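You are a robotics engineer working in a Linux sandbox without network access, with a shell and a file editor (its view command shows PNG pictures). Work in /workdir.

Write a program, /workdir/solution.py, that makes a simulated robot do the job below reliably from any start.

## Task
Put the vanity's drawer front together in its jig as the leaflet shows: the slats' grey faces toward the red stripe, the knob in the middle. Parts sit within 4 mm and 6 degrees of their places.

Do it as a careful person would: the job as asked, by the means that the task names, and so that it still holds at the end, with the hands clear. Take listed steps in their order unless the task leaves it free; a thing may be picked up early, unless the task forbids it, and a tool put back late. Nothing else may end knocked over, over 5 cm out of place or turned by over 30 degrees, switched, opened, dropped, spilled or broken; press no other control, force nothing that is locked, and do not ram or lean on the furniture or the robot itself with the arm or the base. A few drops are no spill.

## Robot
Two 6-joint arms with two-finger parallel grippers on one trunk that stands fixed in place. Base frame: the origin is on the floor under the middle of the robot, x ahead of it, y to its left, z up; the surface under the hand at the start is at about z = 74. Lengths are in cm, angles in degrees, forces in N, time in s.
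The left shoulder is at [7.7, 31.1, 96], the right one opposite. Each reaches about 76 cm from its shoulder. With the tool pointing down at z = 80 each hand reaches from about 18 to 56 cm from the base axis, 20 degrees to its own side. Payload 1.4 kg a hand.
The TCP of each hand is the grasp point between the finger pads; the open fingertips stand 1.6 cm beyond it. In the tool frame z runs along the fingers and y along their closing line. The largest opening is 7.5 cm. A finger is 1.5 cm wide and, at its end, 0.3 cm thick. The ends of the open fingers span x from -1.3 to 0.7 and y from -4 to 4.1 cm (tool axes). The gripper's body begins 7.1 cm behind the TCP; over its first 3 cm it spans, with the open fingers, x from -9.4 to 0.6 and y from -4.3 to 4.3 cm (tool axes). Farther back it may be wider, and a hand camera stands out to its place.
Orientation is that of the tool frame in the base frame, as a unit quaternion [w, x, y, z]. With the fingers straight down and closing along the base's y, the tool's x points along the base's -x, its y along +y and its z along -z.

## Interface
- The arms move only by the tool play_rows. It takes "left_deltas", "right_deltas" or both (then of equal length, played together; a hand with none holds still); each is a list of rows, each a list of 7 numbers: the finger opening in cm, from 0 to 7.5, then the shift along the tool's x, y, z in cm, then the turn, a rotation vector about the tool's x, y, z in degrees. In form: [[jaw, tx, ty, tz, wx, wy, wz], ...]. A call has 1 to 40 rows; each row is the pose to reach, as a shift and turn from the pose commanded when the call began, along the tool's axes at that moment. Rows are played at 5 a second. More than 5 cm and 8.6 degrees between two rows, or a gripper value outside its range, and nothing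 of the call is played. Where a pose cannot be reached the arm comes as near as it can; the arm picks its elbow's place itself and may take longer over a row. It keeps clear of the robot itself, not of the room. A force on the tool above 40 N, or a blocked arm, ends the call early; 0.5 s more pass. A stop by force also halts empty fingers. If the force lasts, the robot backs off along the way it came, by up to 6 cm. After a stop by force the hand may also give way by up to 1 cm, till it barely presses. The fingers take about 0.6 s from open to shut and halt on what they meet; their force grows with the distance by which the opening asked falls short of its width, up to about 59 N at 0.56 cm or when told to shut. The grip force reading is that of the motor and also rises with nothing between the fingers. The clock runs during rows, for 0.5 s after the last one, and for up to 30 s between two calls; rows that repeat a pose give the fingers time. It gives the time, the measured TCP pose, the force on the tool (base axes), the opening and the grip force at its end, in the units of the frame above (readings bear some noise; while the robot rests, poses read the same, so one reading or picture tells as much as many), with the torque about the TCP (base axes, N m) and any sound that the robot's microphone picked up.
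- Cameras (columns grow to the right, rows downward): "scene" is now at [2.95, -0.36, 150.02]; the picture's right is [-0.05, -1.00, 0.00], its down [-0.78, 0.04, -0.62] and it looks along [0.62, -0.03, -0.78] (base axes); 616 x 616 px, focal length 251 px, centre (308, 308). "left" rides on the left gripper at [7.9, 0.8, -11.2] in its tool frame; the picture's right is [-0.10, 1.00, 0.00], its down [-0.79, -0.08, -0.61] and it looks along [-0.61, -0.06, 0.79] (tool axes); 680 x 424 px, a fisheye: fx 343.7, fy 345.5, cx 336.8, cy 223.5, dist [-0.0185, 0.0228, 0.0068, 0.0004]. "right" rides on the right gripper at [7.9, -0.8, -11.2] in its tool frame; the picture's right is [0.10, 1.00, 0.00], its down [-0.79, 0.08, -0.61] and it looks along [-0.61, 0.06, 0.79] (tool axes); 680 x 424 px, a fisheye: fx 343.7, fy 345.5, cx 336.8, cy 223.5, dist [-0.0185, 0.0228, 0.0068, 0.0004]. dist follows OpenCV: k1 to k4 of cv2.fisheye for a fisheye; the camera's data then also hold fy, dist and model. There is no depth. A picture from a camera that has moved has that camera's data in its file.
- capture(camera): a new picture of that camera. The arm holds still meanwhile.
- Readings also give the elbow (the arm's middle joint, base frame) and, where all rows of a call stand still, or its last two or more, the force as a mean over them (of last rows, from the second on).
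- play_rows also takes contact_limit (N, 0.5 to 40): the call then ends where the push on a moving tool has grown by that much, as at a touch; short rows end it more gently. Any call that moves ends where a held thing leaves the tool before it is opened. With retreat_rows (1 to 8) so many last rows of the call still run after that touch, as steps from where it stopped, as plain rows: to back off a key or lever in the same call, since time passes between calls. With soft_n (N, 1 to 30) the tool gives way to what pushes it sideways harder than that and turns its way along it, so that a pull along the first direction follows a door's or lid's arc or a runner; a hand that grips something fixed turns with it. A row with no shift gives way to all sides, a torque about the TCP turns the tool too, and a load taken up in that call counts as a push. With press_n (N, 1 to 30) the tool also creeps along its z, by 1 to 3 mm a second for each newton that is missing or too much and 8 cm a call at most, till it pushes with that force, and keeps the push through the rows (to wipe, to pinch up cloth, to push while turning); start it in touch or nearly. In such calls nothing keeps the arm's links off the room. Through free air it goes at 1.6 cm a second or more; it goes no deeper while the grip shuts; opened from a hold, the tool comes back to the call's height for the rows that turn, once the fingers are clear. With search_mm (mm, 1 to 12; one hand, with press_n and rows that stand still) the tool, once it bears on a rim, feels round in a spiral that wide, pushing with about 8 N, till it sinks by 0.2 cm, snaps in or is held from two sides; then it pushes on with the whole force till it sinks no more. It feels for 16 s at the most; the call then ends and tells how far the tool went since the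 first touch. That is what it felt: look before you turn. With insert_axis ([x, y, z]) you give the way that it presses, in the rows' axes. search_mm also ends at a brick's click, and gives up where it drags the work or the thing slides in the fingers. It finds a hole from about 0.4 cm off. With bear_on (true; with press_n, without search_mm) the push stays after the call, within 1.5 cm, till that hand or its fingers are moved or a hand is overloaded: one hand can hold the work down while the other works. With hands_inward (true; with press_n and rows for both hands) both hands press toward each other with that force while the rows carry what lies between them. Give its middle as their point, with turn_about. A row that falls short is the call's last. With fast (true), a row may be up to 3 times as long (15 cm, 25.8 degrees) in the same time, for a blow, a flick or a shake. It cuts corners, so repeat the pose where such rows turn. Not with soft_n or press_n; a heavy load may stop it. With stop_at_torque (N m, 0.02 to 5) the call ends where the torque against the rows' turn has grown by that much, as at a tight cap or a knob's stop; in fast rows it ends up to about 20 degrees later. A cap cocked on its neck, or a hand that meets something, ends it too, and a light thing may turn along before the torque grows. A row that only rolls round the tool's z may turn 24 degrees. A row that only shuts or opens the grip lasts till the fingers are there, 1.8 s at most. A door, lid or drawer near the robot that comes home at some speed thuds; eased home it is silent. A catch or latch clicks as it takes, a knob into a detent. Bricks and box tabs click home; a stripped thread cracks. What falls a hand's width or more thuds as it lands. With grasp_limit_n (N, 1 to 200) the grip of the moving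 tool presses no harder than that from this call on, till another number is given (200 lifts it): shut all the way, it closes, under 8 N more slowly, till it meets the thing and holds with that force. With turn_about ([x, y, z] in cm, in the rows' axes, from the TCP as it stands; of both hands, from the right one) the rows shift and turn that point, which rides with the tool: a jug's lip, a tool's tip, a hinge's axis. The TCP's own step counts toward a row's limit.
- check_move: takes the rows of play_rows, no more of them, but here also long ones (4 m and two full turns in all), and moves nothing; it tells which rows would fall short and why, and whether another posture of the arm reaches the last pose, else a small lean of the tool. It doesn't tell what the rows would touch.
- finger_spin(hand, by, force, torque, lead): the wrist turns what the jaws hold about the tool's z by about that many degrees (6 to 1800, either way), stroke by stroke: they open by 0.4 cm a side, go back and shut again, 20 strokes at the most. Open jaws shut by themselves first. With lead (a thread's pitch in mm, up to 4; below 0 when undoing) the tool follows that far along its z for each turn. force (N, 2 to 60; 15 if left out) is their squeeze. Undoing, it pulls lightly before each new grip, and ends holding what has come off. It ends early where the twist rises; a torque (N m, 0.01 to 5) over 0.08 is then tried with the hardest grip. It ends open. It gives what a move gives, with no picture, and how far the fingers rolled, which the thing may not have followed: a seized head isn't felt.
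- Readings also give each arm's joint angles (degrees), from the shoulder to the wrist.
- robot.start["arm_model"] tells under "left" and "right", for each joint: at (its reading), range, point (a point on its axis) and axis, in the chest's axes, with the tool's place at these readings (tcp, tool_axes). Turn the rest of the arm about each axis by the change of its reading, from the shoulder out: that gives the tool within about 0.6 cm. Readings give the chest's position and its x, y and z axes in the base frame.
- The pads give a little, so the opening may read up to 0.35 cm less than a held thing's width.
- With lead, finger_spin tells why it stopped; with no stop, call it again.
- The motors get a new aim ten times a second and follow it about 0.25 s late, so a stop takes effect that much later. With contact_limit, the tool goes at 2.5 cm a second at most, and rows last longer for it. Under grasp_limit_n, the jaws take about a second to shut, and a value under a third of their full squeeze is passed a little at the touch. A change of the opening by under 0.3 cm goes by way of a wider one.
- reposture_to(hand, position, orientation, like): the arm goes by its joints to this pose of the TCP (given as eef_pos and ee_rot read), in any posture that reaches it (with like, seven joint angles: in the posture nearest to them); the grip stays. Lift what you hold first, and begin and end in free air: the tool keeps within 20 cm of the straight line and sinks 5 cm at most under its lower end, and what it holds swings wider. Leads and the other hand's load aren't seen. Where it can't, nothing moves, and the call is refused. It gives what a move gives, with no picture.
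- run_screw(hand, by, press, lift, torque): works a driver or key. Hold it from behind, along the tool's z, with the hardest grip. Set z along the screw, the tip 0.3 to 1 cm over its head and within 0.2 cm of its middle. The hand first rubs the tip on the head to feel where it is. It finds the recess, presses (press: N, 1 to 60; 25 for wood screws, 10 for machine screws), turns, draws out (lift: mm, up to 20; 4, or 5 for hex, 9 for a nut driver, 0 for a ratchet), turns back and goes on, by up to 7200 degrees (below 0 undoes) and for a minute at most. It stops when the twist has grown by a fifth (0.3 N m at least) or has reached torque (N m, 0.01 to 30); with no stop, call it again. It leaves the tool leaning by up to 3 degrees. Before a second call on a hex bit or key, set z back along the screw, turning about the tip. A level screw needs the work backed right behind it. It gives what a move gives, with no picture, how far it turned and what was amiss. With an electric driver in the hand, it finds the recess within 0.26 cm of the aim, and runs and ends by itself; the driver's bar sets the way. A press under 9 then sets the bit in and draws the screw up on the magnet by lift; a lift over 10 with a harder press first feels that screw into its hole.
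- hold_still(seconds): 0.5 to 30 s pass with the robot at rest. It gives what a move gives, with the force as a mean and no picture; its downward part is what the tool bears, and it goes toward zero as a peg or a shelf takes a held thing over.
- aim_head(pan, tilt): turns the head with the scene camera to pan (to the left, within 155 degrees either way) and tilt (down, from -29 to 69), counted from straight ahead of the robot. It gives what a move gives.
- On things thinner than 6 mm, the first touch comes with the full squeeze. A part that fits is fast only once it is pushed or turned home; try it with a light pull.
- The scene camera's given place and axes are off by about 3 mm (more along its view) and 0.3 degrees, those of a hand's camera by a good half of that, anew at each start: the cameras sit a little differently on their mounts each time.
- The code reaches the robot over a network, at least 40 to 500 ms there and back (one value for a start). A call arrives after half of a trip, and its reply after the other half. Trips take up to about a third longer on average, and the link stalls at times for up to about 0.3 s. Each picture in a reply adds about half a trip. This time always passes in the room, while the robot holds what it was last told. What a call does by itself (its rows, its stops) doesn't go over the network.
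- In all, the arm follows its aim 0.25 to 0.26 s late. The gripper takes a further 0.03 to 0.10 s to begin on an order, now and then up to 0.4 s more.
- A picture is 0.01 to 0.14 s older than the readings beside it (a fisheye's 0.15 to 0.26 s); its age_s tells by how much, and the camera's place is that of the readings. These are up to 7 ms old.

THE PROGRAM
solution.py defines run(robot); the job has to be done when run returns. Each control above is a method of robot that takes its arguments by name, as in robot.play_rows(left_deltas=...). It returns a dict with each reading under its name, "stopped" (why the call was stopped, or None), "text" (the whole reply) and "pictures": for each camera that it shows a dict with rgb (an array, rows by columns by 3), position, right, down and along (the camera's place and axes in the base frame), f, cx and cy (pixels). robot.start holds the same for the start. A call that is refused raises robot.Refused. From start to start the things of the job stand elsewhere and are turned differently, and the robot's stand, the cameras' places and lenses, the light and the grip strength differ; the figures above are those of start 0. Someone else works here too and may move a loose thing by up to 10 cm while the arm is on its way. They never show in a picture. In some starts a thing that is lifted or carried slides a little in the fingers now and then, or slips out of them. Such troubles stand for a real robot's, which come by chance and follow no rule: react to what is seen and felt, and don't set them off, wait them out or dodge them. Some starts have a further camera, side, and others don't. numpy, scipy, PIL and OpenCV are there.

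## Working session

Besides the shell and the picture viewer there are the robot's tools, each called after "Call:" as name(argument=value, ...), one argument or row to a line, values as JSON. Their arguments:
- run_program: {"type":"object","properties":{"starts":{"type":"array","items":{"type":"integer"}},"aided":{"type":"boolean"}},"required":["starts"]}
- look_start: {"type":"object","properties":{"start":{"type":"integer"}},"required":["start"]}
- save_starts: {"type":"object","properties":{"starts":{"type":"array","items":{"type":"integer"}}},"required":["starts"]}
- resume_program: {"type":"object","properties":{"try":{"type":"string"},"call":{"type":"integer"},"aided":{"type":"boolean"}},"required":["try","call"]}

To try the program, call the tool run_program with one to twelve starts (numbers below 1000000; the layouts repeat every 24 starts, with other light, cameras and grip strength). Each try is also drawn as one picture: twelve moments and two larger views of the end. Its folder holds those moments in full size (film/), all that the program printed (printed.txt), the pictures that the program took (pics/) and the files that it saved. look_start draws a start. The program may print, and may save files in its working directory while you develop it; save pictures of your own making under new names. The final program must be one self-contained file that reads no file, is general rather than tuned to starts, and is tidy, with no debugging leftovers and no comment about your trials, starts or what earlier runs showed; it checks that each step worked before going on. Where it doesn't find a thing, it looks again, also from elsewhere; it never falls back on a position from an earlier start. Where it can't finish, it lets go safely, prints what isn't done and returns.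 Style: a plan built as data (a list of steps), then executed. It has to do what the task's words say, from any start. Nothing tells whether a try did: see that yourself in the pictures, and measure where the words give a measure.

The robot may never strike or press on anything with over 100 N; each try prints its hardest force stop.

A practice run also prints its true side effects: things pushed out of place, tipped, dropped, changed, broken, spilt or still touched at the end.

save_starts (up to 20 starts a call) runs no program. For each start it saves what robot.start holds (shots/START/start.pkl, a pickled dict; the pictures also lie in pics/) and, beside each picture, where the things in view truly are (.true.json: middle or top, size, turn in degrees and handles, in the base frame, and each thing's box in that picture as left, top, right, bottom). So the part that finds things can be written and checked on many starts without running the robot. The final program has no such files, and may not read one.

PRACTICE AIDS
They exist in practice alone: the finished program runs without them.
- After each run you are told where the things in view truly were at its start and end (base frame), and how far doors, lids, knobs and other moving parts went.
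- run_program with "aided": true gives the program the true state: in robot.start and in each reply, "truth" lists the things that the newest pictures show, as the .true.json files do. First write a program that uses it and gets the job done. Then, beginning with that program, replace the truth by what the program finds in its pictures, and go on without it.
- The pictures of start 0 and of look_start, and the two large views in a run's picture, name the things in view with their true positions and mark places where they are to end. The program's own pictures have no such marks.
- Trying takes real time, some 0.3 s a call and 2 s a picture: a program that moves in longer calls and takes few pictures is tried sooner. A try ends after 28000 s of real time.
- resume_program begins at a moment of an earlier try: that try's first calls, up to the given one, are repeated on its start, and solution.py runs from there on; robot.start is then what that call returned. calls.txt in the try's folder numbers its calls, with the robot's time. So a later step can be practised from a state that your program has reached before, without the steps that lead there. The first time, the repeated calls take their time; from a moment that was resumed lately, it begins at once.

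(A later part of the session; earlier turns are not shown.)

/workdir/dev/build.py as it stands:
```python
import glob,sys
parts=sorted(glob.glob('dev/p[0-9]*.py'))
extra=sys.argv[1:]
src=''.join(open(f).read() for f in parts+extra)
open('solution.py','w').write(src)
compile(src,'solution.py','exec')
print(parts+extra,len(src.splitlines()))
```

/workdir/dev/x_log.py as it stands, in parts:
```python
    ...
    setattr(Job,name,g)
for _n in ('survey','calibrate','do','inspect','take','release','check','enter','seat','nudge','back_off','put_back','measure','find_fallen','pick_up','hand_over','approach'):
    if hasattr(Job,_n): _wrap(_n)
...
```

Call:
run_program(
  starts=[120,121,122,123,124,125,126,127,128,129,130,131],
)

```text
start 120: the program ran to its end; ended at 533 s after 214 calls; force stops 0; side effects: none; picture: runs/018_start120/film.png
truly, at the start (base frame, cm): drawer stile middle [44.3, 17.0, 80.1], turned -107.0 degrees; plain slat middle [46.2, 23.2, 80.1], turned -107.0 degrees; plain slat middle [49.9, 35.3, 80.1], turned -107.0 degrees; knob slat middle [46.6, 29.9, 80.0], turned -107.0 degrees; plain slat middle [56.4, -17.4, 80.1], turned -103.0 degrees; plain slat middle [53.3, -31.1, 80.1], turned -103.0 degrees; drawer stile middle [54.9, -24.2, 80.1], turned -103.0 degrees; grooved rail middle [34.4, -25.2, 76.2], turned -91.0 degrees; slotted strip middle [47.1, 26.0, 75.3], turned -107.0 degrees; slotted strip middle [54.4, -26.2, 75.3], turned -103.0 degrees
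truly, at the end (base frame, cm): drawer stile middle [48.0, 5.0, 83.0], turned -90.0 degrees; plain slat middle [48.0, 1.5, 82.9], turned -90.0 degrees; plain slat middle [48.0, -1.7, 82.9], turned -90.0 degrees; knob slat middle [46.6, -5.1, 82.9], turned -90.0 degrees; plain slat middle [48.0, -11.5, 82.9], turned -90.0 degrees; plain slat middle [48.0, -8.3, 82.9], turned -90.0 degrees; drawer stile middle [48.0, -15.0, 83.0], turned -90.0 degrees; grooved rail middle [48.0, -4.9, 88.2], turned -90.0 degrees; slotted strip middle [47.0, 26.1, 75.3], turned -107.0 degrees; slotted strip middle [54.4, -26.2, 75.3], turned -103.0 degrees

start 121: the program ran to its end; ended at 603 s after 217 calls; force stops 0; side effects: none; picture: runs/018_start121/film.png
truly, at the start (base frame, cm): drawer stile middle [42.6, 12.8, 80.1], turned -115.0 degrees; plain slat middle [45.4, 18.7, 80.1], turned -115.0 degrees; plain slat middle [50.8, 30.2, 80.1], turned -115.0 degrees; knob slat middle [46.7, 25.3, 80.0], turned -115.0 degrees; plain slat middle [55.4, -28.7, 80.1], turned -97.0 degrees; plain slat middle [53.7, -42.6, 80.1], turned -97.0 degrees; drawer stile middle [54.5, -35.7, 80.1], turned -97.0 degrees; grooved rail middle [40.2, -29.5, 76.2], turned -97.0 degrees; slotted strip middle [46.7, 21.4, 75.3], turned -115.0 degrees; slotted strip middle [54.3, -37.7, 75.3], turned -97.0 degrees
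truly, at the end (base frame, cm): drawer stile middle [48.0, 5.0, 83.0], turned -90.0 degrees; plain slat middle [48.0, 1.5, 82.9], turned -90.0 degrees; plain slat middle [48.0, -1.7, 82.9], turned -90.0 degrees; knob slat middle [46.6, -4.9, 82.9], turned -90.0 degrees; plain slat middle [48.0, -11.5, 82.9], turned -90.0 degrees; plain slat middle [48.0, -8.3, 82.9], turned -90.0 degrees; drawer stile middle [48.0, -15.0, 83.0], turned -90.0 degrees; grooved rail middle [48.0, -4.9, 88.2], turned -90.0 degrees; slotted strip middle [54.3, -37.7, 75.3], turned -97.0 degrees; slotted strip middle [46.6, 21.4, 75.3], turned -115.0 degrees

start 122: the program ran to its end; ended at 626 s after 221 calls; force stops 0; side effects: none; picture: runs/018_start122/film.png
truly, at the start (base frame, cm): drawer stile middle [42.9, 20.4, 80.1], turned -95.0 degrees; plain slat middle [43.4, 26.9, 80.1], turned -95.0 degrees; plain slat middle [44.5, 39.5, 80.1], turned -95.0 degrees; knob slat middle [42.4, 33.5, 80.0], turned -95.0 degrees; plain slat middle [63.4, -27.1, 80.1], turned -89.0 degrees; plain slat middle [63.5, -41.1, 80.1], turned -89.0 degrees; drawer stile middle [63.4, -34.1, 80.1], turned -89.0 degrees; grooved rail middle [43.5, -31.0, 76.2], turned -93.0 degrees; slotted strip middle [43.7, 29.9, 75.3], turned -95.0 degrees
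truly, at the end (base frame, cm): drawer stile middle [48.0, 5.0, 83.0], turned -90.0 degrees; plain slat middle [48.0, 1.5, 82.9], turned -90.0 degrees; plain slat middle [48.0, -1.7, 82.9], turned -90.0 degrees; knob slat middle [46.6, -5.0, 82.9], turned -90.0 degrees; plain slat middle [48.0, -11.5, 82.9], turned -90.0 degrees; plain slat middle [48.0, -8.3, 82.9], turned -90.0 degrees; drawer stile middle [48.0, -15.0, 83.0], turned -90.0 degrees; grooved rail middle [48.0, -4.9, 88.2], turned -90.0 degrees; slotted strip middle [43.7, 29.9, 75.3], turned -95.0 degrees; slotted strip middle [63.5, -36.1, 75.3], turned -89.0 degrees

start 123: the program ran to its end; ended at 550 s after 216 calls; force stops 0; side effects: none; picture: runs/018_start123/film.png
truly, at the start (base frame, cm): drawer stile middle [54.5, 21.1, 80.1], turned -89.0 degrees; plain slat middle [54.5, 27.6, 80.1], turned -89.0 degrees; plain slat middle [54.3, 40.3, 80.1], turned -89.0 degrees; knob slat middle [52.8, 34.1, 80.0], turned -89.0 degrees; plain slat middle [58.4, -21.4, 80.1], turned -81.0 degrees; plain slat middle [60.7, -35.2, 80.1], turned -81.0 degrees; drawer stile middle [59.5, -28.3, 80.1], turned -81.0 degrees; grooved rail middle [33.1, -23.0, 76.2], turned -105.0 degrees; slotted strip middle [54.4, 30.6, 75.3], turned -89.0 degrees; slotted strip middle [59.8, -30.3, 75.3], turned -81.0 degrees
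truly, at the end (base frame, cm): drawer stile middle [48.0, 5.0, 83.0], turned -90.0 degrees; plain slat middle [48.0, 1.5, 82.9], turned -90.0 degrees; plain slat middle [48.0, -1.7, 82.9], turned -90.0 degrees; knob slat middle [46.6, -4.9, 82.9], turned -90.0 degrees; plain slat middle [48.0, -11.5, 82.9], turned -90.0 degrees; plain slat middle [48.0, -8.3, 82.9], turned -90.0 degrees; drawer stile middle [48.0, -15.0, 83.0], turned -90.0 degrees; grooved rail middle [48.0, -4.9, 88.2], turned -90.0 degrees; slotted strip middle [54.4, 30.6, 75.3], turned -89.0 degrees; slotted strip middle [59.8, -30.3, 75.3], turned -81.0 degrees

start 124: the program ran to its end; ended at 610 s after 224 calls; force stops 0; side effects: none; picture: runs/018_start124/film.png
truly, at the start (base frame, cm): drawer stile middle [41.9, 18.9, 80.1], turned -102.0 degrees; plain slat middle [43.2, 25.3, 80.1], turned -102.0 degrees; plain slat middle [45.8, 37.7, 80.1], turned -102.0 degrees; knob slat middle [43.0, 32.0, 80.0], turned -102.0 degrees; plain slat middle [52.9, -31.5, 80.1], turned -62.0 degrees; plain slat middle [59.4, -44.0, 80.1], turned -62.0 degrees; drawer stile middle [56.1, -37.8, 80.1], turned -62.0 degrees; grooved rail middle [37.1, -31.0, 76.2], turned -66.0 degrees; slotted strip middle [43.8, 28.2, 75.3], turned -102.0 degrees; slotted strip middle [57.1, -39.5, 75.3], turned -62.0 degrees
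truly, at the end (base frame, cm): drawer stile middle [48.0, 5.0, 83.0], turned -90.0 degrees; plain slat middle [48.0, 1.5, 82.9], turned -90.0 degrees; plain slat middle [48.0, -1.7, 82.9], turned -90.0 degrees; knob slat middle [46.6, -5.1, 82.9], turned -90.0 degrees; plain slat middle [48.0, -11.5, 82.9], turned -90.0 degrees; plain slat middle [48.0, -8.3, 82.9], turned -90.0 degrees; drawer stile middle [48.0, -15.0, 83.0], turned -90.0 degrees; grooved rail middle [48.0, -5.0, 88.2], turned 90.0 degrees; slotted strip middle [43.8, 28.2, 75.3], turned -102.0 degrees; slotted strip middle [57.0, -39.5, 75.3], turned -63.0 degrees

start 125: the program ran to its end; ended at 559 s after 222 calls; force stops 0; side effects: none; picture: runs/018_start125/film.png
truly, at the start (base frame, cm): drawer stile middle [37.9, 11.4, 80.1], turned -114.0 degrees; plain slat middle [40.6, 17.3, 80.1], turned -114.0 degrees; plain slat middle [45.7, 28.9, 80.1], turned -114.0 degrees; knob slat middle [41.7, 23.9, 80.0], turned -114.0 degrees; plain slat middle [56.6, -25.6, 80.1], turned -71.0 degrees; plain slat middle [61.2, -38.8, 80.1], turned -71.0 degrees; drawer stile middle [58.9, -32.2, 80.1], turned -71.0 degrees; grooved rail middle [36.5, -35.0, 76.2], turned -122.0 degrees; slotted strip middle [41.8, 20.1, 75.3], turned -114.0 degrees; slotted strip middle [59.6, -34.1, 75.3], turned -71.0 degrees
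truly, at the end (base frame, cm): drawer stile middle [48.0, 5.0, 83.0], turned -90.0 degrees; plain slat middle [48.0, 1.5, 82.9], turned -90.0 degrees; plain slat middle [48.0, -1.7, 82.9], turned -90.0 degrees; knob slat middle [46.6, -5.0, 82.9], turned -90.0 degrees; plain slat middle [48.0, -11.5, 82.9], turned -90.0 degrees; plain slat middle [48.0, -8.3, 82.9], turned -90.0 degrees; drawer stile middle [48.0, -15.0, 83.0], turned -90.0 degrees; grooved rail middle [48.0, -5.0, 88.2], turned -90.0 degrees; slotted strip middle [41.7, 20.1, 75.3], turned -114.0 degrees; slotted strip middle [59.5, -34.1, 75.3], turned -71.0 degrees

start 126: the program ran to its end; ended at 587 s after 217 calls; force stops 0; side effects: none; picture: runs/018_start126/film.png
truly, at the start (base frame, cm): drawer stile middle [48.7, 18.0, 80.1], turned -109.0 degrees; plain slat middle [50.7, 24.2, 80.1], turned -109.0 degrees; plain slat middle [54.8, 36.2, 80.1], turned -109.0 degrees; knob slat middle [51.3, 30.8, 80.0], turned -109.0 degrees; plain slat middle [58.2, -25.5, 80.1], turned -105.0 degrees; plain slat middle [54.5, -39.0, 80.1], turned -105.0 degrees; drawer stile middle [56.4, -32.2, 80.1], turned -105.0 degrees; grooved rail middle [32.0, -26.9, 76.2], turned -91.0 degrees; slotted strip middle [55.8, -34.2, 75.3], turned -105.0 degrees; slotted strip middle [51.7, 27.0, 75.3], turned -109.0 degrees
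truly, at the end (base frame, cm): drawer stile middle [48.0, 5.0, 83.0], turned -90.0 degrees; plain slat middle [48.0, 1.5, 82.9], turned -90.0 degrees; plain slat middle [48.0, -1.7, 82.9], turned -90.0 degrees; knob slat middle [46.6, -5.1, 82.9], turned -90.0 degrees; plain slat middle [48.0, -11.5, 82.9], turned -90.0 degrees; plain slat middle [48.0, -8.3, 82.9], turned -90.0 degrees; drawer stile middle [48.0, -15.0, 83.0], turned -90.0 degrees; grooved rail middle [48.0, -5.0, 88.2], turned -90.0 degrees; slotted strip middle [51.6, 27.1, 75.3], turned -108.0 degrees; slotted strip middle [55.8, -34.1, 75.3], turned -105.0 degrees

start 127: the program ran to its end; ended at 589 s after 227 calls; force stops 0; side effects: none; picture: runs/018_start127/film.png
truly, at the start (base frame, cm): drawer stile middle [43.4, 16.0, 80.1], turned -95.0 degrees; plain slat middle [44.0, 22.5, 80.1], turned -95.0 degrees; plain slat middle [45.1, 35.1, 80.1], turned -95.0 degrees; knob slat middle [43.0, 29.1, 80.0], turned -95.0 degrees; plain slat middle [51.4, -26.9, 80.1], turned -83.0 degrees; plain slat middle [53.1, -40.8, 80.1], turned -83.0 degrees; drawer stile middle [52.2, -33.9, 80.1], turned -83.0 degrees; grooved rail middle [37.9, -25.9, 76.2], turned -90.0 degrees; slotted strip middle [44.2, 25.5, 75.3], turned -95.0 degrees; slotted strip middle [52.5, -35.9, 75.3], turned -83.0 degrees
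truly, at the end (base frame, cm): drawer stile middle [48.0, 5.0, 83.0], turned -90.0 degrees; plain slat middle [48.0, 1.5, 82.9], turned -90.0 degrees; plain slat middle [48.0, -1.7, 82.9], turned -90.0 degrees; knob slat middle [46.6, -5.0, 82.9], turned -90.0 degrees; plain slat middle [48.0, -11.5, 82.9], turned -90.0 degrees; plain slat middle [48.0, -8.3, 82.9], turned -90.0 degrees; drawer stile middle [48.0, -15.0, 83.0], turned -90.0 degrees; grooved rail middle [48.0, -5.0, 88.2], turned -90.0 degrees; slotted strip middle [44.2, 25.5, 75.3], turned -95.0 degrees; slotted strip middle [52.4, -35.9, 75.3], turned -83.0 degrees

start 128: the program ran to its end; ended at 561 s after 219 calls; force stops 0; side effects: none; picture: runs/018_start128/film.png
truly, at the start (base frame, cm): drawer stile middle [61.8, 7.1, 80.1], turned -79.0 degrees; plain slat middle [60.5, 13.5, 80.1], turned -79.0 degrees; plain slat middle [58.1, 26.0, 80.1], turned -79.0 degrees; knob slat middle [57.7, 19.6, 80.0], turned -79.0 degrees; plain slat middle [51.7, -29.8, 80.1], turned -87.0 degrees; plain slat middle [52.3, -43.7, 80.1], turned -87.0 degrees; drawer stile middle [52.0, -36.7, 80.1], turned -87.0 degrees; grooved rail middle [32.5, -34.7, 76.2], turned -89.0 degrees; slotted strip middle [52.1, -38.7, 75.3], turned -87.0 degrees
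truly, at the end (base frame, cm): drawer stile middle [48.0, 5.0, 83.0], turned -90.0 degrees; plain slat middle [48.0, 1.5, 82.9], turned -90.0 degrees; plain slat middle [48.0, -1.7, 82.9], turned -90.0 degrees; knob slat middle [46.6, -5.0, 82.9], turned -90.0 degrees; plain slat middle [48.0, -11.5, 82.9], turned -90.0 degrees; plain slat middle [48.0, -8.3, 82.9], turned -90.0 degrees; drawer stile middle [48.0, -15.0, 83.0], turned -90.0 degrees; grooved rail middle [48.0, -5.0, 88.2], turned -90.0 degrees; slotted strip middle [52.1, -38.7, 75.3], turned -87.0 degrees

start 129: the program ran to its end; ended at 570 s after 221 calls; force stops 0; side effects: none; picture: runs/018_start129/film.png
truly, at the start (base frame, cm): drawer stile middle [53.2, 12.5, 80.1], turned -66.0 degrees; plain slat middle [50.5, 18.4, 80.1], turned -66.0 degrees; plain slat middle [45.2, 30.0, 80.1], turned -66.0 degrees; knob slat middle [46.3, 23.7, 80.0], turned -66.0 degrees; plain slat middle [56.8, -20.7, 80.1], turned -94.0 degrees; plain slat middle [55.9, -34.6, 80.1], turned -94.0 degrees; drawer stile middle [56.4, -27.7, 80.1], turned -94.0 degrees; grooved rail middle [40.3, -30.3, 76.2], turned -76.0 degrees; slotted strip middle [56.3, -29.7, 75.3], turned -94.0 degrees; slotted strip middle [49.2, 21.1, 75.3], turned -66.0 degrees
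truly, at the end (base frame, cm): drawer stile middle [48.0, 5.0, 83.0], turned -90.0 degrees; plain slat middle [48.0, 1.5, 82.9], turned -90.0 degrees; plain slat middle [48.0, -1.7, 82.9], turned -90.0 degrees; knob slat middle [46.6, -4.9, 82.9], turned -90.0 degrees; plain slat middle [48.0, -11.5, 82.9], turned -90.0 degrees; plain slat middle [48.0, -8.3, 82.9], turned -90.0 degrees; drawer stile middle [48.0, -15.0, 83.0], turned -90.0 degrees; grooved rail middle [48.0, -4.9, 88.2], turned 90.0 degrees; slotted strip middle [49.2, 21.1, 75.3], turned -65.0 degrees; slotted strip middle [56.2, -29.7, 75.3], turned -94.0 degrees

start 130: the program ran to its end; ended at 540 s after 217 calls; force stops 0; side effects: none; picture: runs/018_start130/film.png
truly, at the start (base frame, cm): drawer stile middle [51.5, 14.9, 80.1], turned -97.0 degrees; plain slat middle [52.4, 21.4, 80.1], turned -97.0 degrees; plain slat middle [54.0, 34.0, 80.1], turned -97.0 degrees; knob slat middle [51.6, 28.0, 80.0], turned -97.0 degrees; plain slat middle [62.2, -15.8, 80.1], turned -114.0 degrees; plain slat middle [56.5, -28.6, 80.1], turned -114.0 degrees; drawer stile middle [59.4, -22.2, 80.1], turned -114.0 degrees; grooved rail middle [44.1, -28.4, 76.2], turned -79.0 degrees; slotted strip middle [52.8, 24.4, 75.3], turned -97.0 degrees
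truly, at the end (base frame, cm): drawer stile middle [48.0, 5.0, 83.0], turned -90.0 degrees; plain slat middle [48.0, 1.5, 82.9], turned -90.0 degrees; plain slat middle [48.0, -1.7, 82.9], turned -90.0 degrees; knob slat middle [46.6, -4.9, 82.9], turned -90.0 degrees; plain slat middle [48.0, -11.5, 82.9], turned -90.0 degrees; plain slat middle [48.0, -8.3, 82.9], turned -90.0 degrees; drawer stile middle [48.0, -15.0, 83.0], turned -90.0 degrees; grooved rail middle [48.0, -4.9, 88.2], turned -90.0 degrees; slotted strip middle [52.7, 24.4, 75.3], turned -97.0 degrees; slotted strip middle [58.6, -24.0, 75.3], turned -114.0 degrees

start 131: the program ran to its end; ended at 679 s after 237 calls; force stops 0; side effects: none; picture: runs/018_start131/film.png
truly, at the start (base frame, cm): drawer stile middle [58.4, 3.6, 80.1], turned -68.0 degrees; plain slat middle [56.0, 9.6, 80.1], turned -68.0 degrees; plain slat middle [51.3, 21.4, 80.1], turned -68.0 degrees; knob slat middle [52.1, 15.0, 80.0], turned -68.0 degrees; plain slat middle [54.5, -26.1, 80.1], turned -78.0 degrees; plain slat middle [57.5, -39.8, 80.1], turned -78.0 degrees; drawer stile middle [56.0, -33.0, 80.1], turned -78.0 degrees; grooved rail middle [35.9, -31.1, 76.2], turned -113.0 degrees; slotted strip middle [54.9, 12.4, 75.3], turned -68.0 degrees; slotted strip middle [56.4, -34.9, 75.3], turned -78.0 degrees
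truly, at the end (base frame, cm): drawer stile middle [48.0, 5.0, 83.0], turned -90.0 degrees; plain slat middle [48.0, 1.4, 82.9], turned -90.0 degrees; plain slat middle [48.0, -1.8, 82.9], turned -90.0 degrees; knob slat middle [46.6, -5.1, 82.9], turned -90.0 degrees; plain slat middle [48.0, -11.5, 82.9], turned -90.0 degrees; plain slat middle [48.0, -8.3, 82.9], turned -90.0 degrees; drawer stile middle [48.0, -15.0, 83.0], turned -90.0 degrees; grooved rail middle [48.0, -5.1, 88.2], turned -90.0 degrees; slotted strip middle [56.3, -34.9, 75.3], turned -78.0 degrees
Trying again: the right arm was stopped: stopped in row 10 (right hand): the held thing left the tool; the commanded pose is now the measured one
```

```bash
cd /workdir; cat dev/scan.py; grep -n -B6 -A40 'left the tool' runs/018_start131/log.txt | grep -v '^[0-9]*-      tool\|likely' | cut -c1-200 | head -60
```

```text
import sys,re,glob,numpy as np
for d in sorted(glob.glob(sys.argv[1])):
    L=open(d+'/log.txt').read().splitlines(); step='';out=[];fit='';ent={}
    for l in L:
        if l.startswith('== do'): step=re.search(r"\(\'(.*?)\', \'(.*?)\', (.*?)\)",l); step=f'{step[1]}{step[3]}'
        m=re.match(r'  fit#(\d+) r(\d+) (.*)',l)
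        if m:
            fit=m[1]
            if m[2]=='24' and 'jig' in m[3] and len(m[3].split())>1 and 'knob' not in step: out.append(f'{step} wide#{fit} {m[3].split()[-1]}')
        m=re.match(r'      ([a-z ]+) \[(.*?)\]\s+(in jig|at) ',l)
        if m and step:
            v=np.array(m[2].split(),float)
            lim=(0.25,1.8) if m[3]=='in jig' else (1.2,4.5)
            if (np.abs(v[:3]).max()>lim[0] or np.abs(v[3:]).max()>lim[1]) and ('knob' not in step or len(sys.argv)>2): out.append(f'{step} #{fit} {m[1]} {v}')
        if 'ease<enter' in l: ent[step]=ent.get(step,0)+1
        if 'TROUBLE' in l or 'TEXT' in l: out.append(step+' '+l[:150])
    print(d,{k:v for k,v in ent.items() if v>(2 if 'knob' in k else 1)})
    for o in out: print('   ',o)
495-  fit#94 r9 jig:0.85 top rail:0.97
497-      top rail [-0.03  0.   -0.    0.   -0.   -0.03]  at [ 35.91 -31.2   76.25  -0.    -0.   -23.53]
498- right grip<take n3 t564.3 at [ 35.88 -31.23  77.37] err [-0.07 -0.    0.03] F[-0.3, 0.0, 0.8] w1.97 
499- right ease<lift n11 t567.4 at [ 35.6  -31.28  80.12] err [-0.28 -0.04 -0.24] F[0.3, -0.6, 0.1] w1.97 held [-12.58 -26.25   4.99  -0.25   0.26 -23.44] 
500-== approach [('top rail', 'right', 0.0)] 679s
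501: right go<rise n26 t570.2 at [ 39.09 -22.65  93.18] err [ -6.64 -17.59  -0.7 ] F[2.1, 0.3, 0.4] w0.0 held [ -9.12 -17.61  18.05  -0.02   0.55 -16.1 ] the right arm was stopped: stopped in row 10 (
502:   TEXT ["right joints allow a turn about the tool's z of: [190.0, -50.0]", 'heard: thud', 'stopped in row 10 (right hand): the held thing left the tool; the commanded pose is now the measured one
503:!! TROUBLE in approach the right arm was stopped: stopped in row 10 (right hand): the held thing left the tool; the commanded pose is now the measured one
504-== back_off [] 681s
505-== back_off [] 681s
506- right grip<back_off n3 t571.6 at [ 39.08 -22.68  93.18] err [-0.01 -0.04  0.05] F[0.2, -0.4, 0.0] w0.0 held [ -9.13 -17.64  18.05  -0.04   0.57 -16.17] 
507-== find_fallen [] 682s
508- right go<rise n16 t575.7 at [ 29.12 -41.8   98.75] err [ 0.13  0.19 -0.24] F[0.2, 1.2, -0.6] w0.0 
509- right go<rise n20 t585.5 at [ 39.3  -25.97  93.05] err [0.14 0.12 0.05] F[0.2, -0.1, -0.1] w7.47 
510-  fit#95 r9 jig:0.94 stile:0.91 slat:0.78
512- right go<rise n26 t592.4 at [ 39.17 -19.22  93.1 ] err [ 0.03 -0.03  0.12] F[0.2, -0.2, -0.1] w7.47 
513-  fit#96 r9 jig:0.97 stile:0.81 stile:0.75 slat:0.83 slat:0.83 slat:0.80 slat:0.80 knob slat:0.57
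518-  fit#97 best [45 46 46 45 71 48] top rail:0.85
519-      top rail [ -0.39  -0.51  -0.25 177.05   2.24  -1.76]  at [ 36.04 -30.31  76.58  -2.69  -0.1  -17.3 ]
520-  fit#98 best [75 29 28 75] top rail:0.88
521-      top rail [ 0.02 -0.26 -0.07  1.05  0.11  0.33]  at [ 35.98 -30.57  76.52  -1.64  -0.14 -16.97]
522-== pick_up [('top rail', 'right', 0.0)] 723s
523- right go<rise n37 t617.2 at [ 35.4  -33.18  84.04] err [ 0.22 -0.07  0.02] F[1.8, 0.1, -0.5] w4.17 
524-   hold right [   0.      0.      1.   -114.04  114.04   24.24] 2.0 2.2 proper tool z [ 0.12  0.36 -0.92]
525-== take [] 737s
526-  fit#99 r24 jig:0.97 top rail:0.97 knob slat:0.23
528-      top rail [ 0.   -0.23 -0.16 -0.55  0.31  0.55]  at [ 35.92 -30.79  76.37  -2.14   0.25 -16.42]
529- right go<take n18 t622.5 at [ 36.12 -30.85  77.41] err [ 0.2  -0.08  0.06] F[0.7, 0.0, 0.2] w4.17 
530-  fit#100 r9 jig:0.91 top rail:0.97
532-      top rail [-0.03 -0.16 -0.1   1.53  0.6   0.02]  at [ 35.84 -30.94  76.27  -0.54   0.62 -16.41]
533- right go<take n14 t627.0 at [ 35.97 -30.96  77.31] err [ 0.12 -0.02  0.05] F[-1.3, -0.3, 0.5] w4.17 
534- right grip<take n3 t628.4 at [ 35.94 -30.96  77.3 ] err [ 0.1  -0.02  0.05] F[0.0, 0.2, -0.5] w1.96 
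535- right ease<lift n11 t631.5 at [ 35.75 -30.93  80.11] err [-0.19  0.04 -0.18] F[-0.2, -0.3, -1.4] w1.96 held [-12.45 -25.94   5.08  -0.64   0.7  -16.19] 
536-== approach [('top rail', 'right', 0.0)] 751s
537- right go<rise n26 t637.6 at [45.55 -5.19 93.37] err [-0.18 -0.15 -0.41] F[-0.2, 0.6, -1.6] w1.96 held [-2.7  -0.19 18.34 -0.87  0.6   0.04] 
538- left go<rise n26 t643.7 at [36.38  1.23 93.98] err [ 0.12  0.23 -0.02] F[-0.3, 0.1, 0.4] w7.47 
539-  fit#101 r9 jig:0.97 stile:0.91 stile:0.91 slat:0.62 slat:0.61 slat:0.47 slat:0.59 knob slat:0.42
542-  fit#102 best [25 25 25 26 25 25] top rail:0.95
543-      top rail [ 0.05 -0.43 -0.03  0.66 -0.16 -0.36]  in jig [-2.64 -0.64 18.3  -0.29  0.71 -0.37]
```

View /workdir/runs/018_start131/film.png

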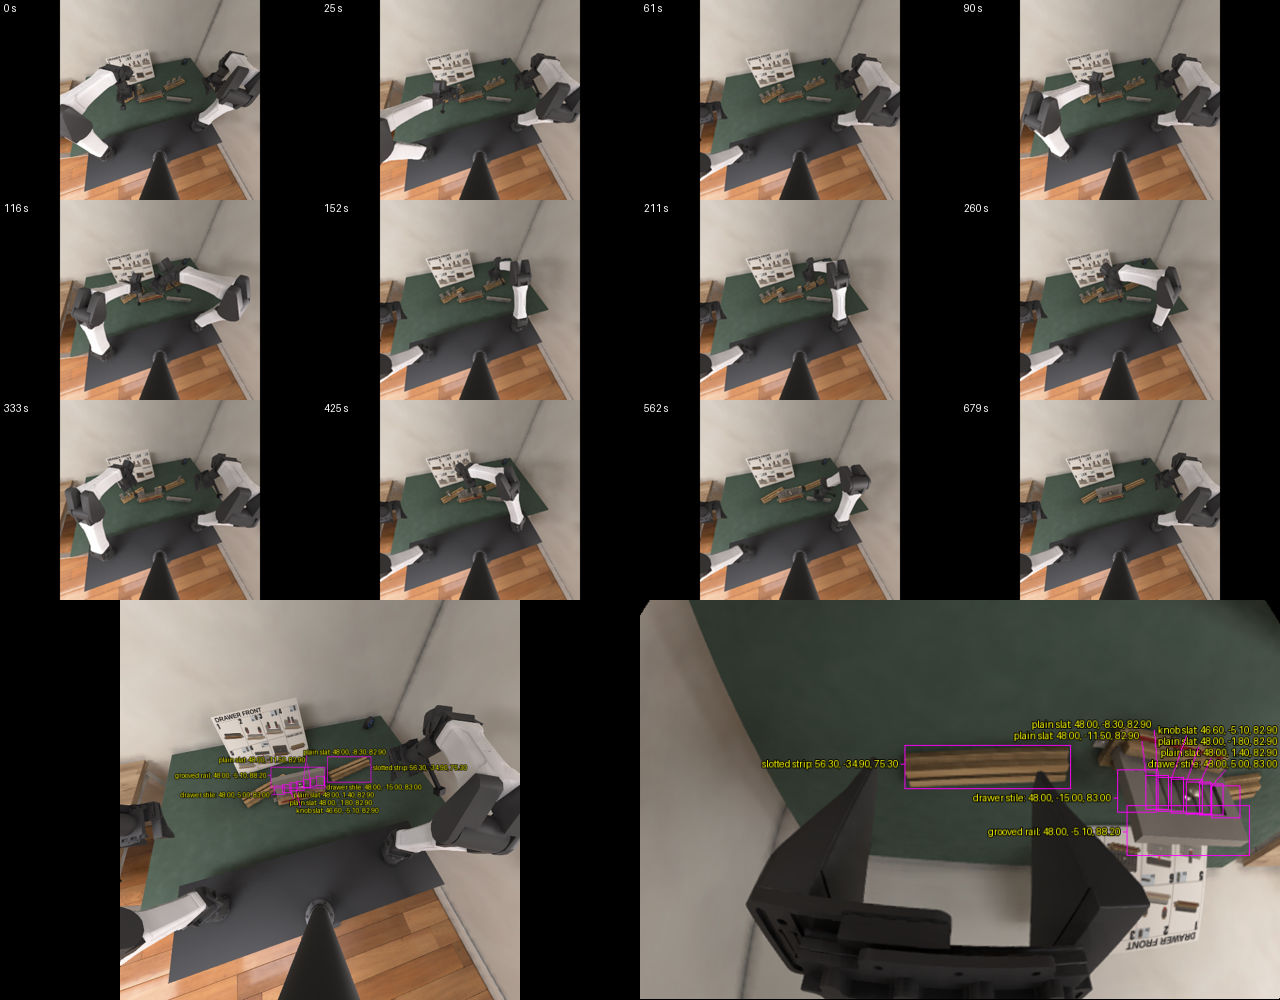

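```bash
cd /workdir; python3 dev/scan.py 'runs/018_*' | cut -c1-170; grep -c '== nudge' runs/018_*/log.txt | tr '\n' ' '
```

```text
runs/018_start120 {}
    top rail0.0 wide#91 slat:0.13
runs/018_start121 {}
    stile10.01 #22 stile [ 0.06 -0.02 -0.64  0.16 -7.46  0.18]
    top rail0.0 wide#91 rail:0.97
runs/018_start122 {}
    slat6.5 #52 slat [ 0.14 -0.   -0.26 -0.22 -0.4  -0.09]
    top rail0.0 wide#91 slat:0.13
runs/018_start123 {}
    stile10.01 #22 stile [ 0.02 -0.04 -1.19  0.01 -2.52 -0.12]
    top rail0.0 wide#91 stile:0.89
    top rail0.0 #93 top rail [-0.04  0.04 -0.8   0.39 -0.04  0.18]
runs/018_start124 {}
    top rail0.0 wide#95 stile:0.23
    top rail0.0 #97 top rail [ 0.04  0.31 -0.06 -0.3  -0.02 -0.08]
runs/018_start125 {}
    slat6.5 #52 slat [ 0.09  0.03 -0.27 -0.23 -0.89 -0.13]
    top rail0.0 wide#95 slat:0.23
runs/018_start126 {}
    slat3.27 #59 knob slat [-0.03 -0.01 -0.02  0.01 -4.75  0.01]
    top rail0.0 wide#91 slat:0.31
runs/018_start127 {'top rail0.0': 4}
    slat-6.5 #42 slat [ 0.11  0.02 -0.3   0.51  1.45 -0.12]
    top rail0.0 wide#92 stile:0.76
runs/018_start128 {}
    top rail0.0 wide#93 stile:0.50
runs/018_start129 {'top rail0.0': 4}
    top rail0.0 wide#91 stile:0.80
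runs/018_start130 {}
    top rail0.0 wide#91 rail:0.97
runs/018_start131 {}
    top rail0.0 wide#93 slat:0.23
    top rail0.0    TEXT ["right joints allow a turn about the tool's z of: [190.0, -50.0]", 'heard: thud', 'stopped in row 10 (right hand): the held thing left the to
    top rail0.0 !! TROUBLE in approach the right arm was stopped: stopped in row 10 (right hand): the held thing left the tool; the commanded pose is now the measured
    top rail0.0 #96 top rail [ -0.39  -0.51  -0.25 177.05   2.24  -1.76]
    top rail0.0 wide#99 slat:0.23
    top rail0.0 #101 top rail [ 0.05 -0.43 -0.03  0.66 -0.16 -0.36]
runs/018_start120/log.txt:0 runs/018_start121/log.txt:0 runs/018_start122/log.txt:0 runs/018_start123/log.txt:0 runs/018_start124/log.txt:0 runs/018_start125/log.txt:0 runs/018_start126/log.txt:0 runs/018_start127/log.txt:1 runs/018_start128/log.txt:0 runs/018_start129/log.txt:0 runs/018_start130/log.txt:0 runs/018_start131/log.txt:0 
```

```bash
cd /workdir; for s in 127 129; do echo "### $s"; awk '/== approach.*top rail/{f=1} f' runs/018_start$s/log.txt | grep -v '^      tool\|likely' | cut -c1-175 | head -40; done
```

```text
### 127
== approach [('top rail', 'right', 0.0)] 646s
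 right go<rise n25 t533.5 at [45.66 -5.08 93.45] err [-0.15 -0.13 -0.38] F[0.6, -0.2, -1.5] w1.93 held [-2.65 -0.14 18.36 -0.29  0.61 -0.06] 
 left go<rise n26 t539.5 at [36.52  1.07 94.16] err [ 0.14 -0.07  0.16] F[0.2, 0.4, 0.0] w7.49 
  fit#94 r9 jig:0.98 stile:0.89 stile:0.91 slat:0.65 slat:0.72 slat:0.75 slat:0.69 knob slat:0.11
  fit#95 best [17 17 17 17 17 17] top rail:0.94
      top rail [ 0.03 -0.01  0.01 -0.11  0.02  0.19]  in jig [-2.52 -0.07 18.38 -0.45  0.85  0.25]
== enter [1.8999999999999995] 667s
 right go<line_up n15 t545.9 at [48.2  -5.12 91.55] err [-0.07 -0.15 -0.29] F[-1.1, -0.2, -2.0] w1.93 held [-0.08 -0.16 16.48 -0.47  0.3   0.11] 
  fit#96 r9 jig:0.98 stile:0.91 stile:0.90 slat:0.48 slat:0.66 slat:0.39 slat:0.09 knob slat:0.34
  fit#97 best [22 21 21 21 21 21] top rail:0.91
      top rail [-0.03  0.06 -0.07  0.08 -0.05  0.04]  in jig [-0.11 -0.12 16.39 -0.45  0.28  0.12]
 right ease<enter n15 t552.2 at [48.57 -5.03 91.13] err [0.26 0.01 1.  ] F[3.0, 0.8, 3.5] w1.93 held [ 0.28  0.02 15.98  0.67 -1.08 -0.09] 
 right ease<enter n18 t556.5 at [48.57 -4.98 91.11] err [0.26 0.06 1.28] F[-2.2, -0.5, 2.2] w1.93 held [ 0.28  0.08 15.96  0.68 -1.25 -0.13] 
 right ease<enter n10 t559.3 at [48.3  -5.02 91.73] err [-0.01  0.01 -0.2 ] F[-0.4, 0.3, -1.2] w1.93 held [-0.02  0.01 16.58 -0.09  0.27  0.02] 
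 right go<line_up n13 t562.5 at [48.26 -5.07 91.73] err [-0.05 -0.04 -0.19] F[-0.3, 0.8, -1.7] w1.93 held [-0.06 -0.04 16.59 -0.16  0.5   0.07] 
  fit#98 r9 jig:0.98 stile:0.91 stile:0.92 slat:0.46 slat:0.66 slat:0.56 slat:0.29 knob slat:0.46
  fit#99 best [25 25 24 24 25 24] top rail:0.90
      top rail [-0.    0.02 -0.02  0.06 -0.02  0.02]  in jig [-0.06 -0.01 16.56 -0.09  0.52  0.1 ]
 right ease<enter n15 t569.0 at [48.36 -5.13 90.18] err [ 0.05 -0.07  0.03] F[5.6, 2.5, 0.7] w1.93 held [ 0.05 -0.07 15.01  0.01 -0.04 -0.02] 
== seat [0.8] 713s
 right ease<seat n13 t572.4 at [48.31 -5.08 89.31] err [-0.   -0.02  0.76] F[1.3, 0.3, 2.4] w1.93 held [ 0.01 -0.02 14.14  0.1  -0.61 -0.14] 
== release [('top rail', 'right', 0.0), 2.0] 719s
 right grip<release n3 t573.8 at [48.39 -4.99 89.22] err [0.08 0.06 0.67] F[0.4, 0.0, 0.3] w3.93 
 right ease<put_rail n11 t576.7 at [48.51 -4.9  93.66] err [0.12 0.1  0.44] F[0.8, 0.8, -0.6] w3.93 
== check [('top rail', 'right', 0.0)] 722s
== measure [('top rail', 'right', 0.0)] 722s
 left go<rise n15 t580.5 at [28.86 42.05 98.93] err [-0.07  0.07 -0.05] F[0.0, -0.4, -1.1] w7.49 
 right go<rise n19 t585.0 at [39.41 -4.8  95.91] err [ 0.11  0.1  -0.09] F[0.4, 0.0, -0.8] w7.45 
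  fit#100 r9 jig:0.98 stile:0.83 stile:0.83 slat:0.19 slat:0.37 slat:0.37 knob slat:0.37 top rail:0.96
      top rail [-0.03  0.04  0.01  0.12 -0.82  0.04]  in jig [-0.03  0.04 14.19  0.12 -0.82  0.04]
 right go<rise n14 t589.2 at [ 29.04 -41.96  99.16] err [0.06 0.01 0.15] F[-1.0, 0.3, -0.5] w7.45 
### 129
== approach [('top rail', 'right', 0.0)] 619s
 right go<rise n21 t507.9 at [ 40.23 -30.12  99.37] err [-0.13  0.02 -0.23] F[-0.9, -0.2, -2.0] w1.96 held [ -8.06 -25.07  24.29  -7.98   8.06 -90.08] 
 right go<rise n30 t514.6 at [45.36 -5.2  93.34] err [-0.19 -0.15 -0.53] F[0.0, -0.3, -1.3] w1.96 held [-2.7  -0.16 18.25 -0.63  0.84 -0.11] 
 left go<rise n26 t520.6 at [36.04  0.93 94.21] err [ 0.   -0.01  0.21] F[0.0, 0.2, -0.2] w7.46 
  fit#93 r9 jig:0.98 stile:0.93 stile:0.92 slat:0.17 slat:0.60 slat:0.69 slat:0.62 knob slat:0.14
  fit#94 best [25 25 25 25 25 24] top rail:0.97
      top rail [ 0.02  0.2  -0.06 -0.31  0.12  0.04]  in jig [-2.65  0.07 18.17 -0.96  1.36 -0.03]
== enter [1.8999999999999995] 645s
 right go<line_up n15 t526.6 at [47.86 -5.36 91.63] err [-0.18 -0.11 -0.3 ] F[-0.8, -0.5, -1.9] w1.96 held [-0.19 -0.12 16.48 -0.44  0.64 -0.03] 
  fit#95 r9 jig:0.97 stile:0.91 stile:0.88 slat:0.42 slat:0.66 slat:0.39 slat:0.09 knob slat:0.31
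  fit#96 best [17 17 17 17 17 17] top rail:0.96
      top rail [-0.02  0.1  -0.04  0.08 -0.08  0.04]  in jig [-0.23 -0.04 16.42 -0.4   0.63  0.01]
 right ease<enter n15 t532.9 at [48.29 -5.36 91.19] err [ 0.23 -0.01  1.01] F[0.0, 0.0, 2.8] w1.96 held [ 0.27 -0.   15.99  0.25 -1.27 -0.14] 
 right ease<enter n19 t537.4 at [48.31 -5.32 91.19] err [0.25 0.03 1.31] F[1.3, 0.6, 5.3] w1.96 held [ 0.28  0.04 15.99  0.59 -1.46 -0.09] 
 right ease<enter n10 t540.1 at [47.96 -5.56 91.54] err [-0.1  -0.21 -0.44] F[2.1, -0.5, -1.0] w1.96 held [-0.11 -0.22 16.33 -0.45  0.37 -0.22] 
 right go<line_up n13 t543.3 at [47.9  -5.46 91.73] err [-0.16 -0.11 -0.25] F[0.3, 0.2, -2.1] w1.96 held [-0.16 -0.12 16.53 -0.21  0.28 -0.24] 
  fit#97 r9 jig:0.96 stile:0.88 stile:0.88 slat:0.48 slat:0.61 slat:0.41 slat:0.09 knob slat:0.34
  fit#98 best [18 18 18 18 18 18] top rail:0.97
      top rail [-0.01  0.03 -0.01 -0.38 -0.03 -0.01]  in jig [-0.18 -0.09 16.5  -0.63  0.32 -0.21]
 right ease<enter n15 t549.6 at [48.16 -5.39 90.31] err [ 0.09 -0.    0.12] F[-1.4, -0.9, -1.3] w1.96 held [ 0.09 -0.01 15.1  -0.11  0.06  0.07] 
== seat [0.8] 691s
 right ease<seat n13 t552.9 at [48.04 -5.33 89.37] err [-0.02  0.06  0.77] F[0.2, 1.0, 2.6] w1.96 held [-0.01  0.07 14.16  0.32 -0.36  0.05] 
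== release [('top rail', 'right', 0.0), 2.0] 696s
 right grip<release n3 t554.3 at [48.31 -5.26 89.22] err [0.24 0.12 0.62] F[-1.0, -0.2, 0.5] w3.96 
 right ease<put_rail n11 t557.3 at [48.49 -5.15 93.49] err [0.18 0.11 0.27] F[-3.6, -1.9, -0.9] w3.96 
== check [('top rail', 'right', 0.0)] 699s
== measure [('top rail', 'right', 0.0)] 699s
 left go<rise n15 t561.0 at [28.81 42.19 98.92] err [-0.11  0.17 -0.06] F[-1.5, -0.9, -1.1] w7.46 
 right go<rise n19 t565.5 at [39.36 -4.79 96.37] err [0.3  0.27 0.37] F[1.9, 1.6, 0.2] w7.45 
  fit#99 r9 jig:0.98 stile:0.86 stile:0.83 slat:0.09 slat:0.37 slat:0.37 knob slat:0.37 top rail:0.89
      top rail [-0.02  0.06  0.02 -0.24 -0.6   0.04]  in jig [-0.02  0.06 14.2  -0.24 -0.6   0.04]
 right go<rise n13 t569.5 at [ 29.22 -42.01  99.46] err [ 0.22 -0.05  0.46] F[-0.7, -0.6, -0.7] w7.45 
```

```bash
cd /workdir; sed -i "s/for _n in ('survey',/for _n in ('refit_dangling','survey',/" dev/x_log.py; python3 dev/build.py dev/x_log.py dev/x_drop.py
```

```text
['dev/p1_geom.py', 'dev/p1b_shapes.py', 'dev/p2_view.py', 'dev/p3_find.py', 'dev/p4_arm.py', 'dev/p5_holds.py', 'dev/p6_bench.py', 'dev/p7_job.py', 'dev/x_log.py', 'dev/x_drop.py'] 1724
```

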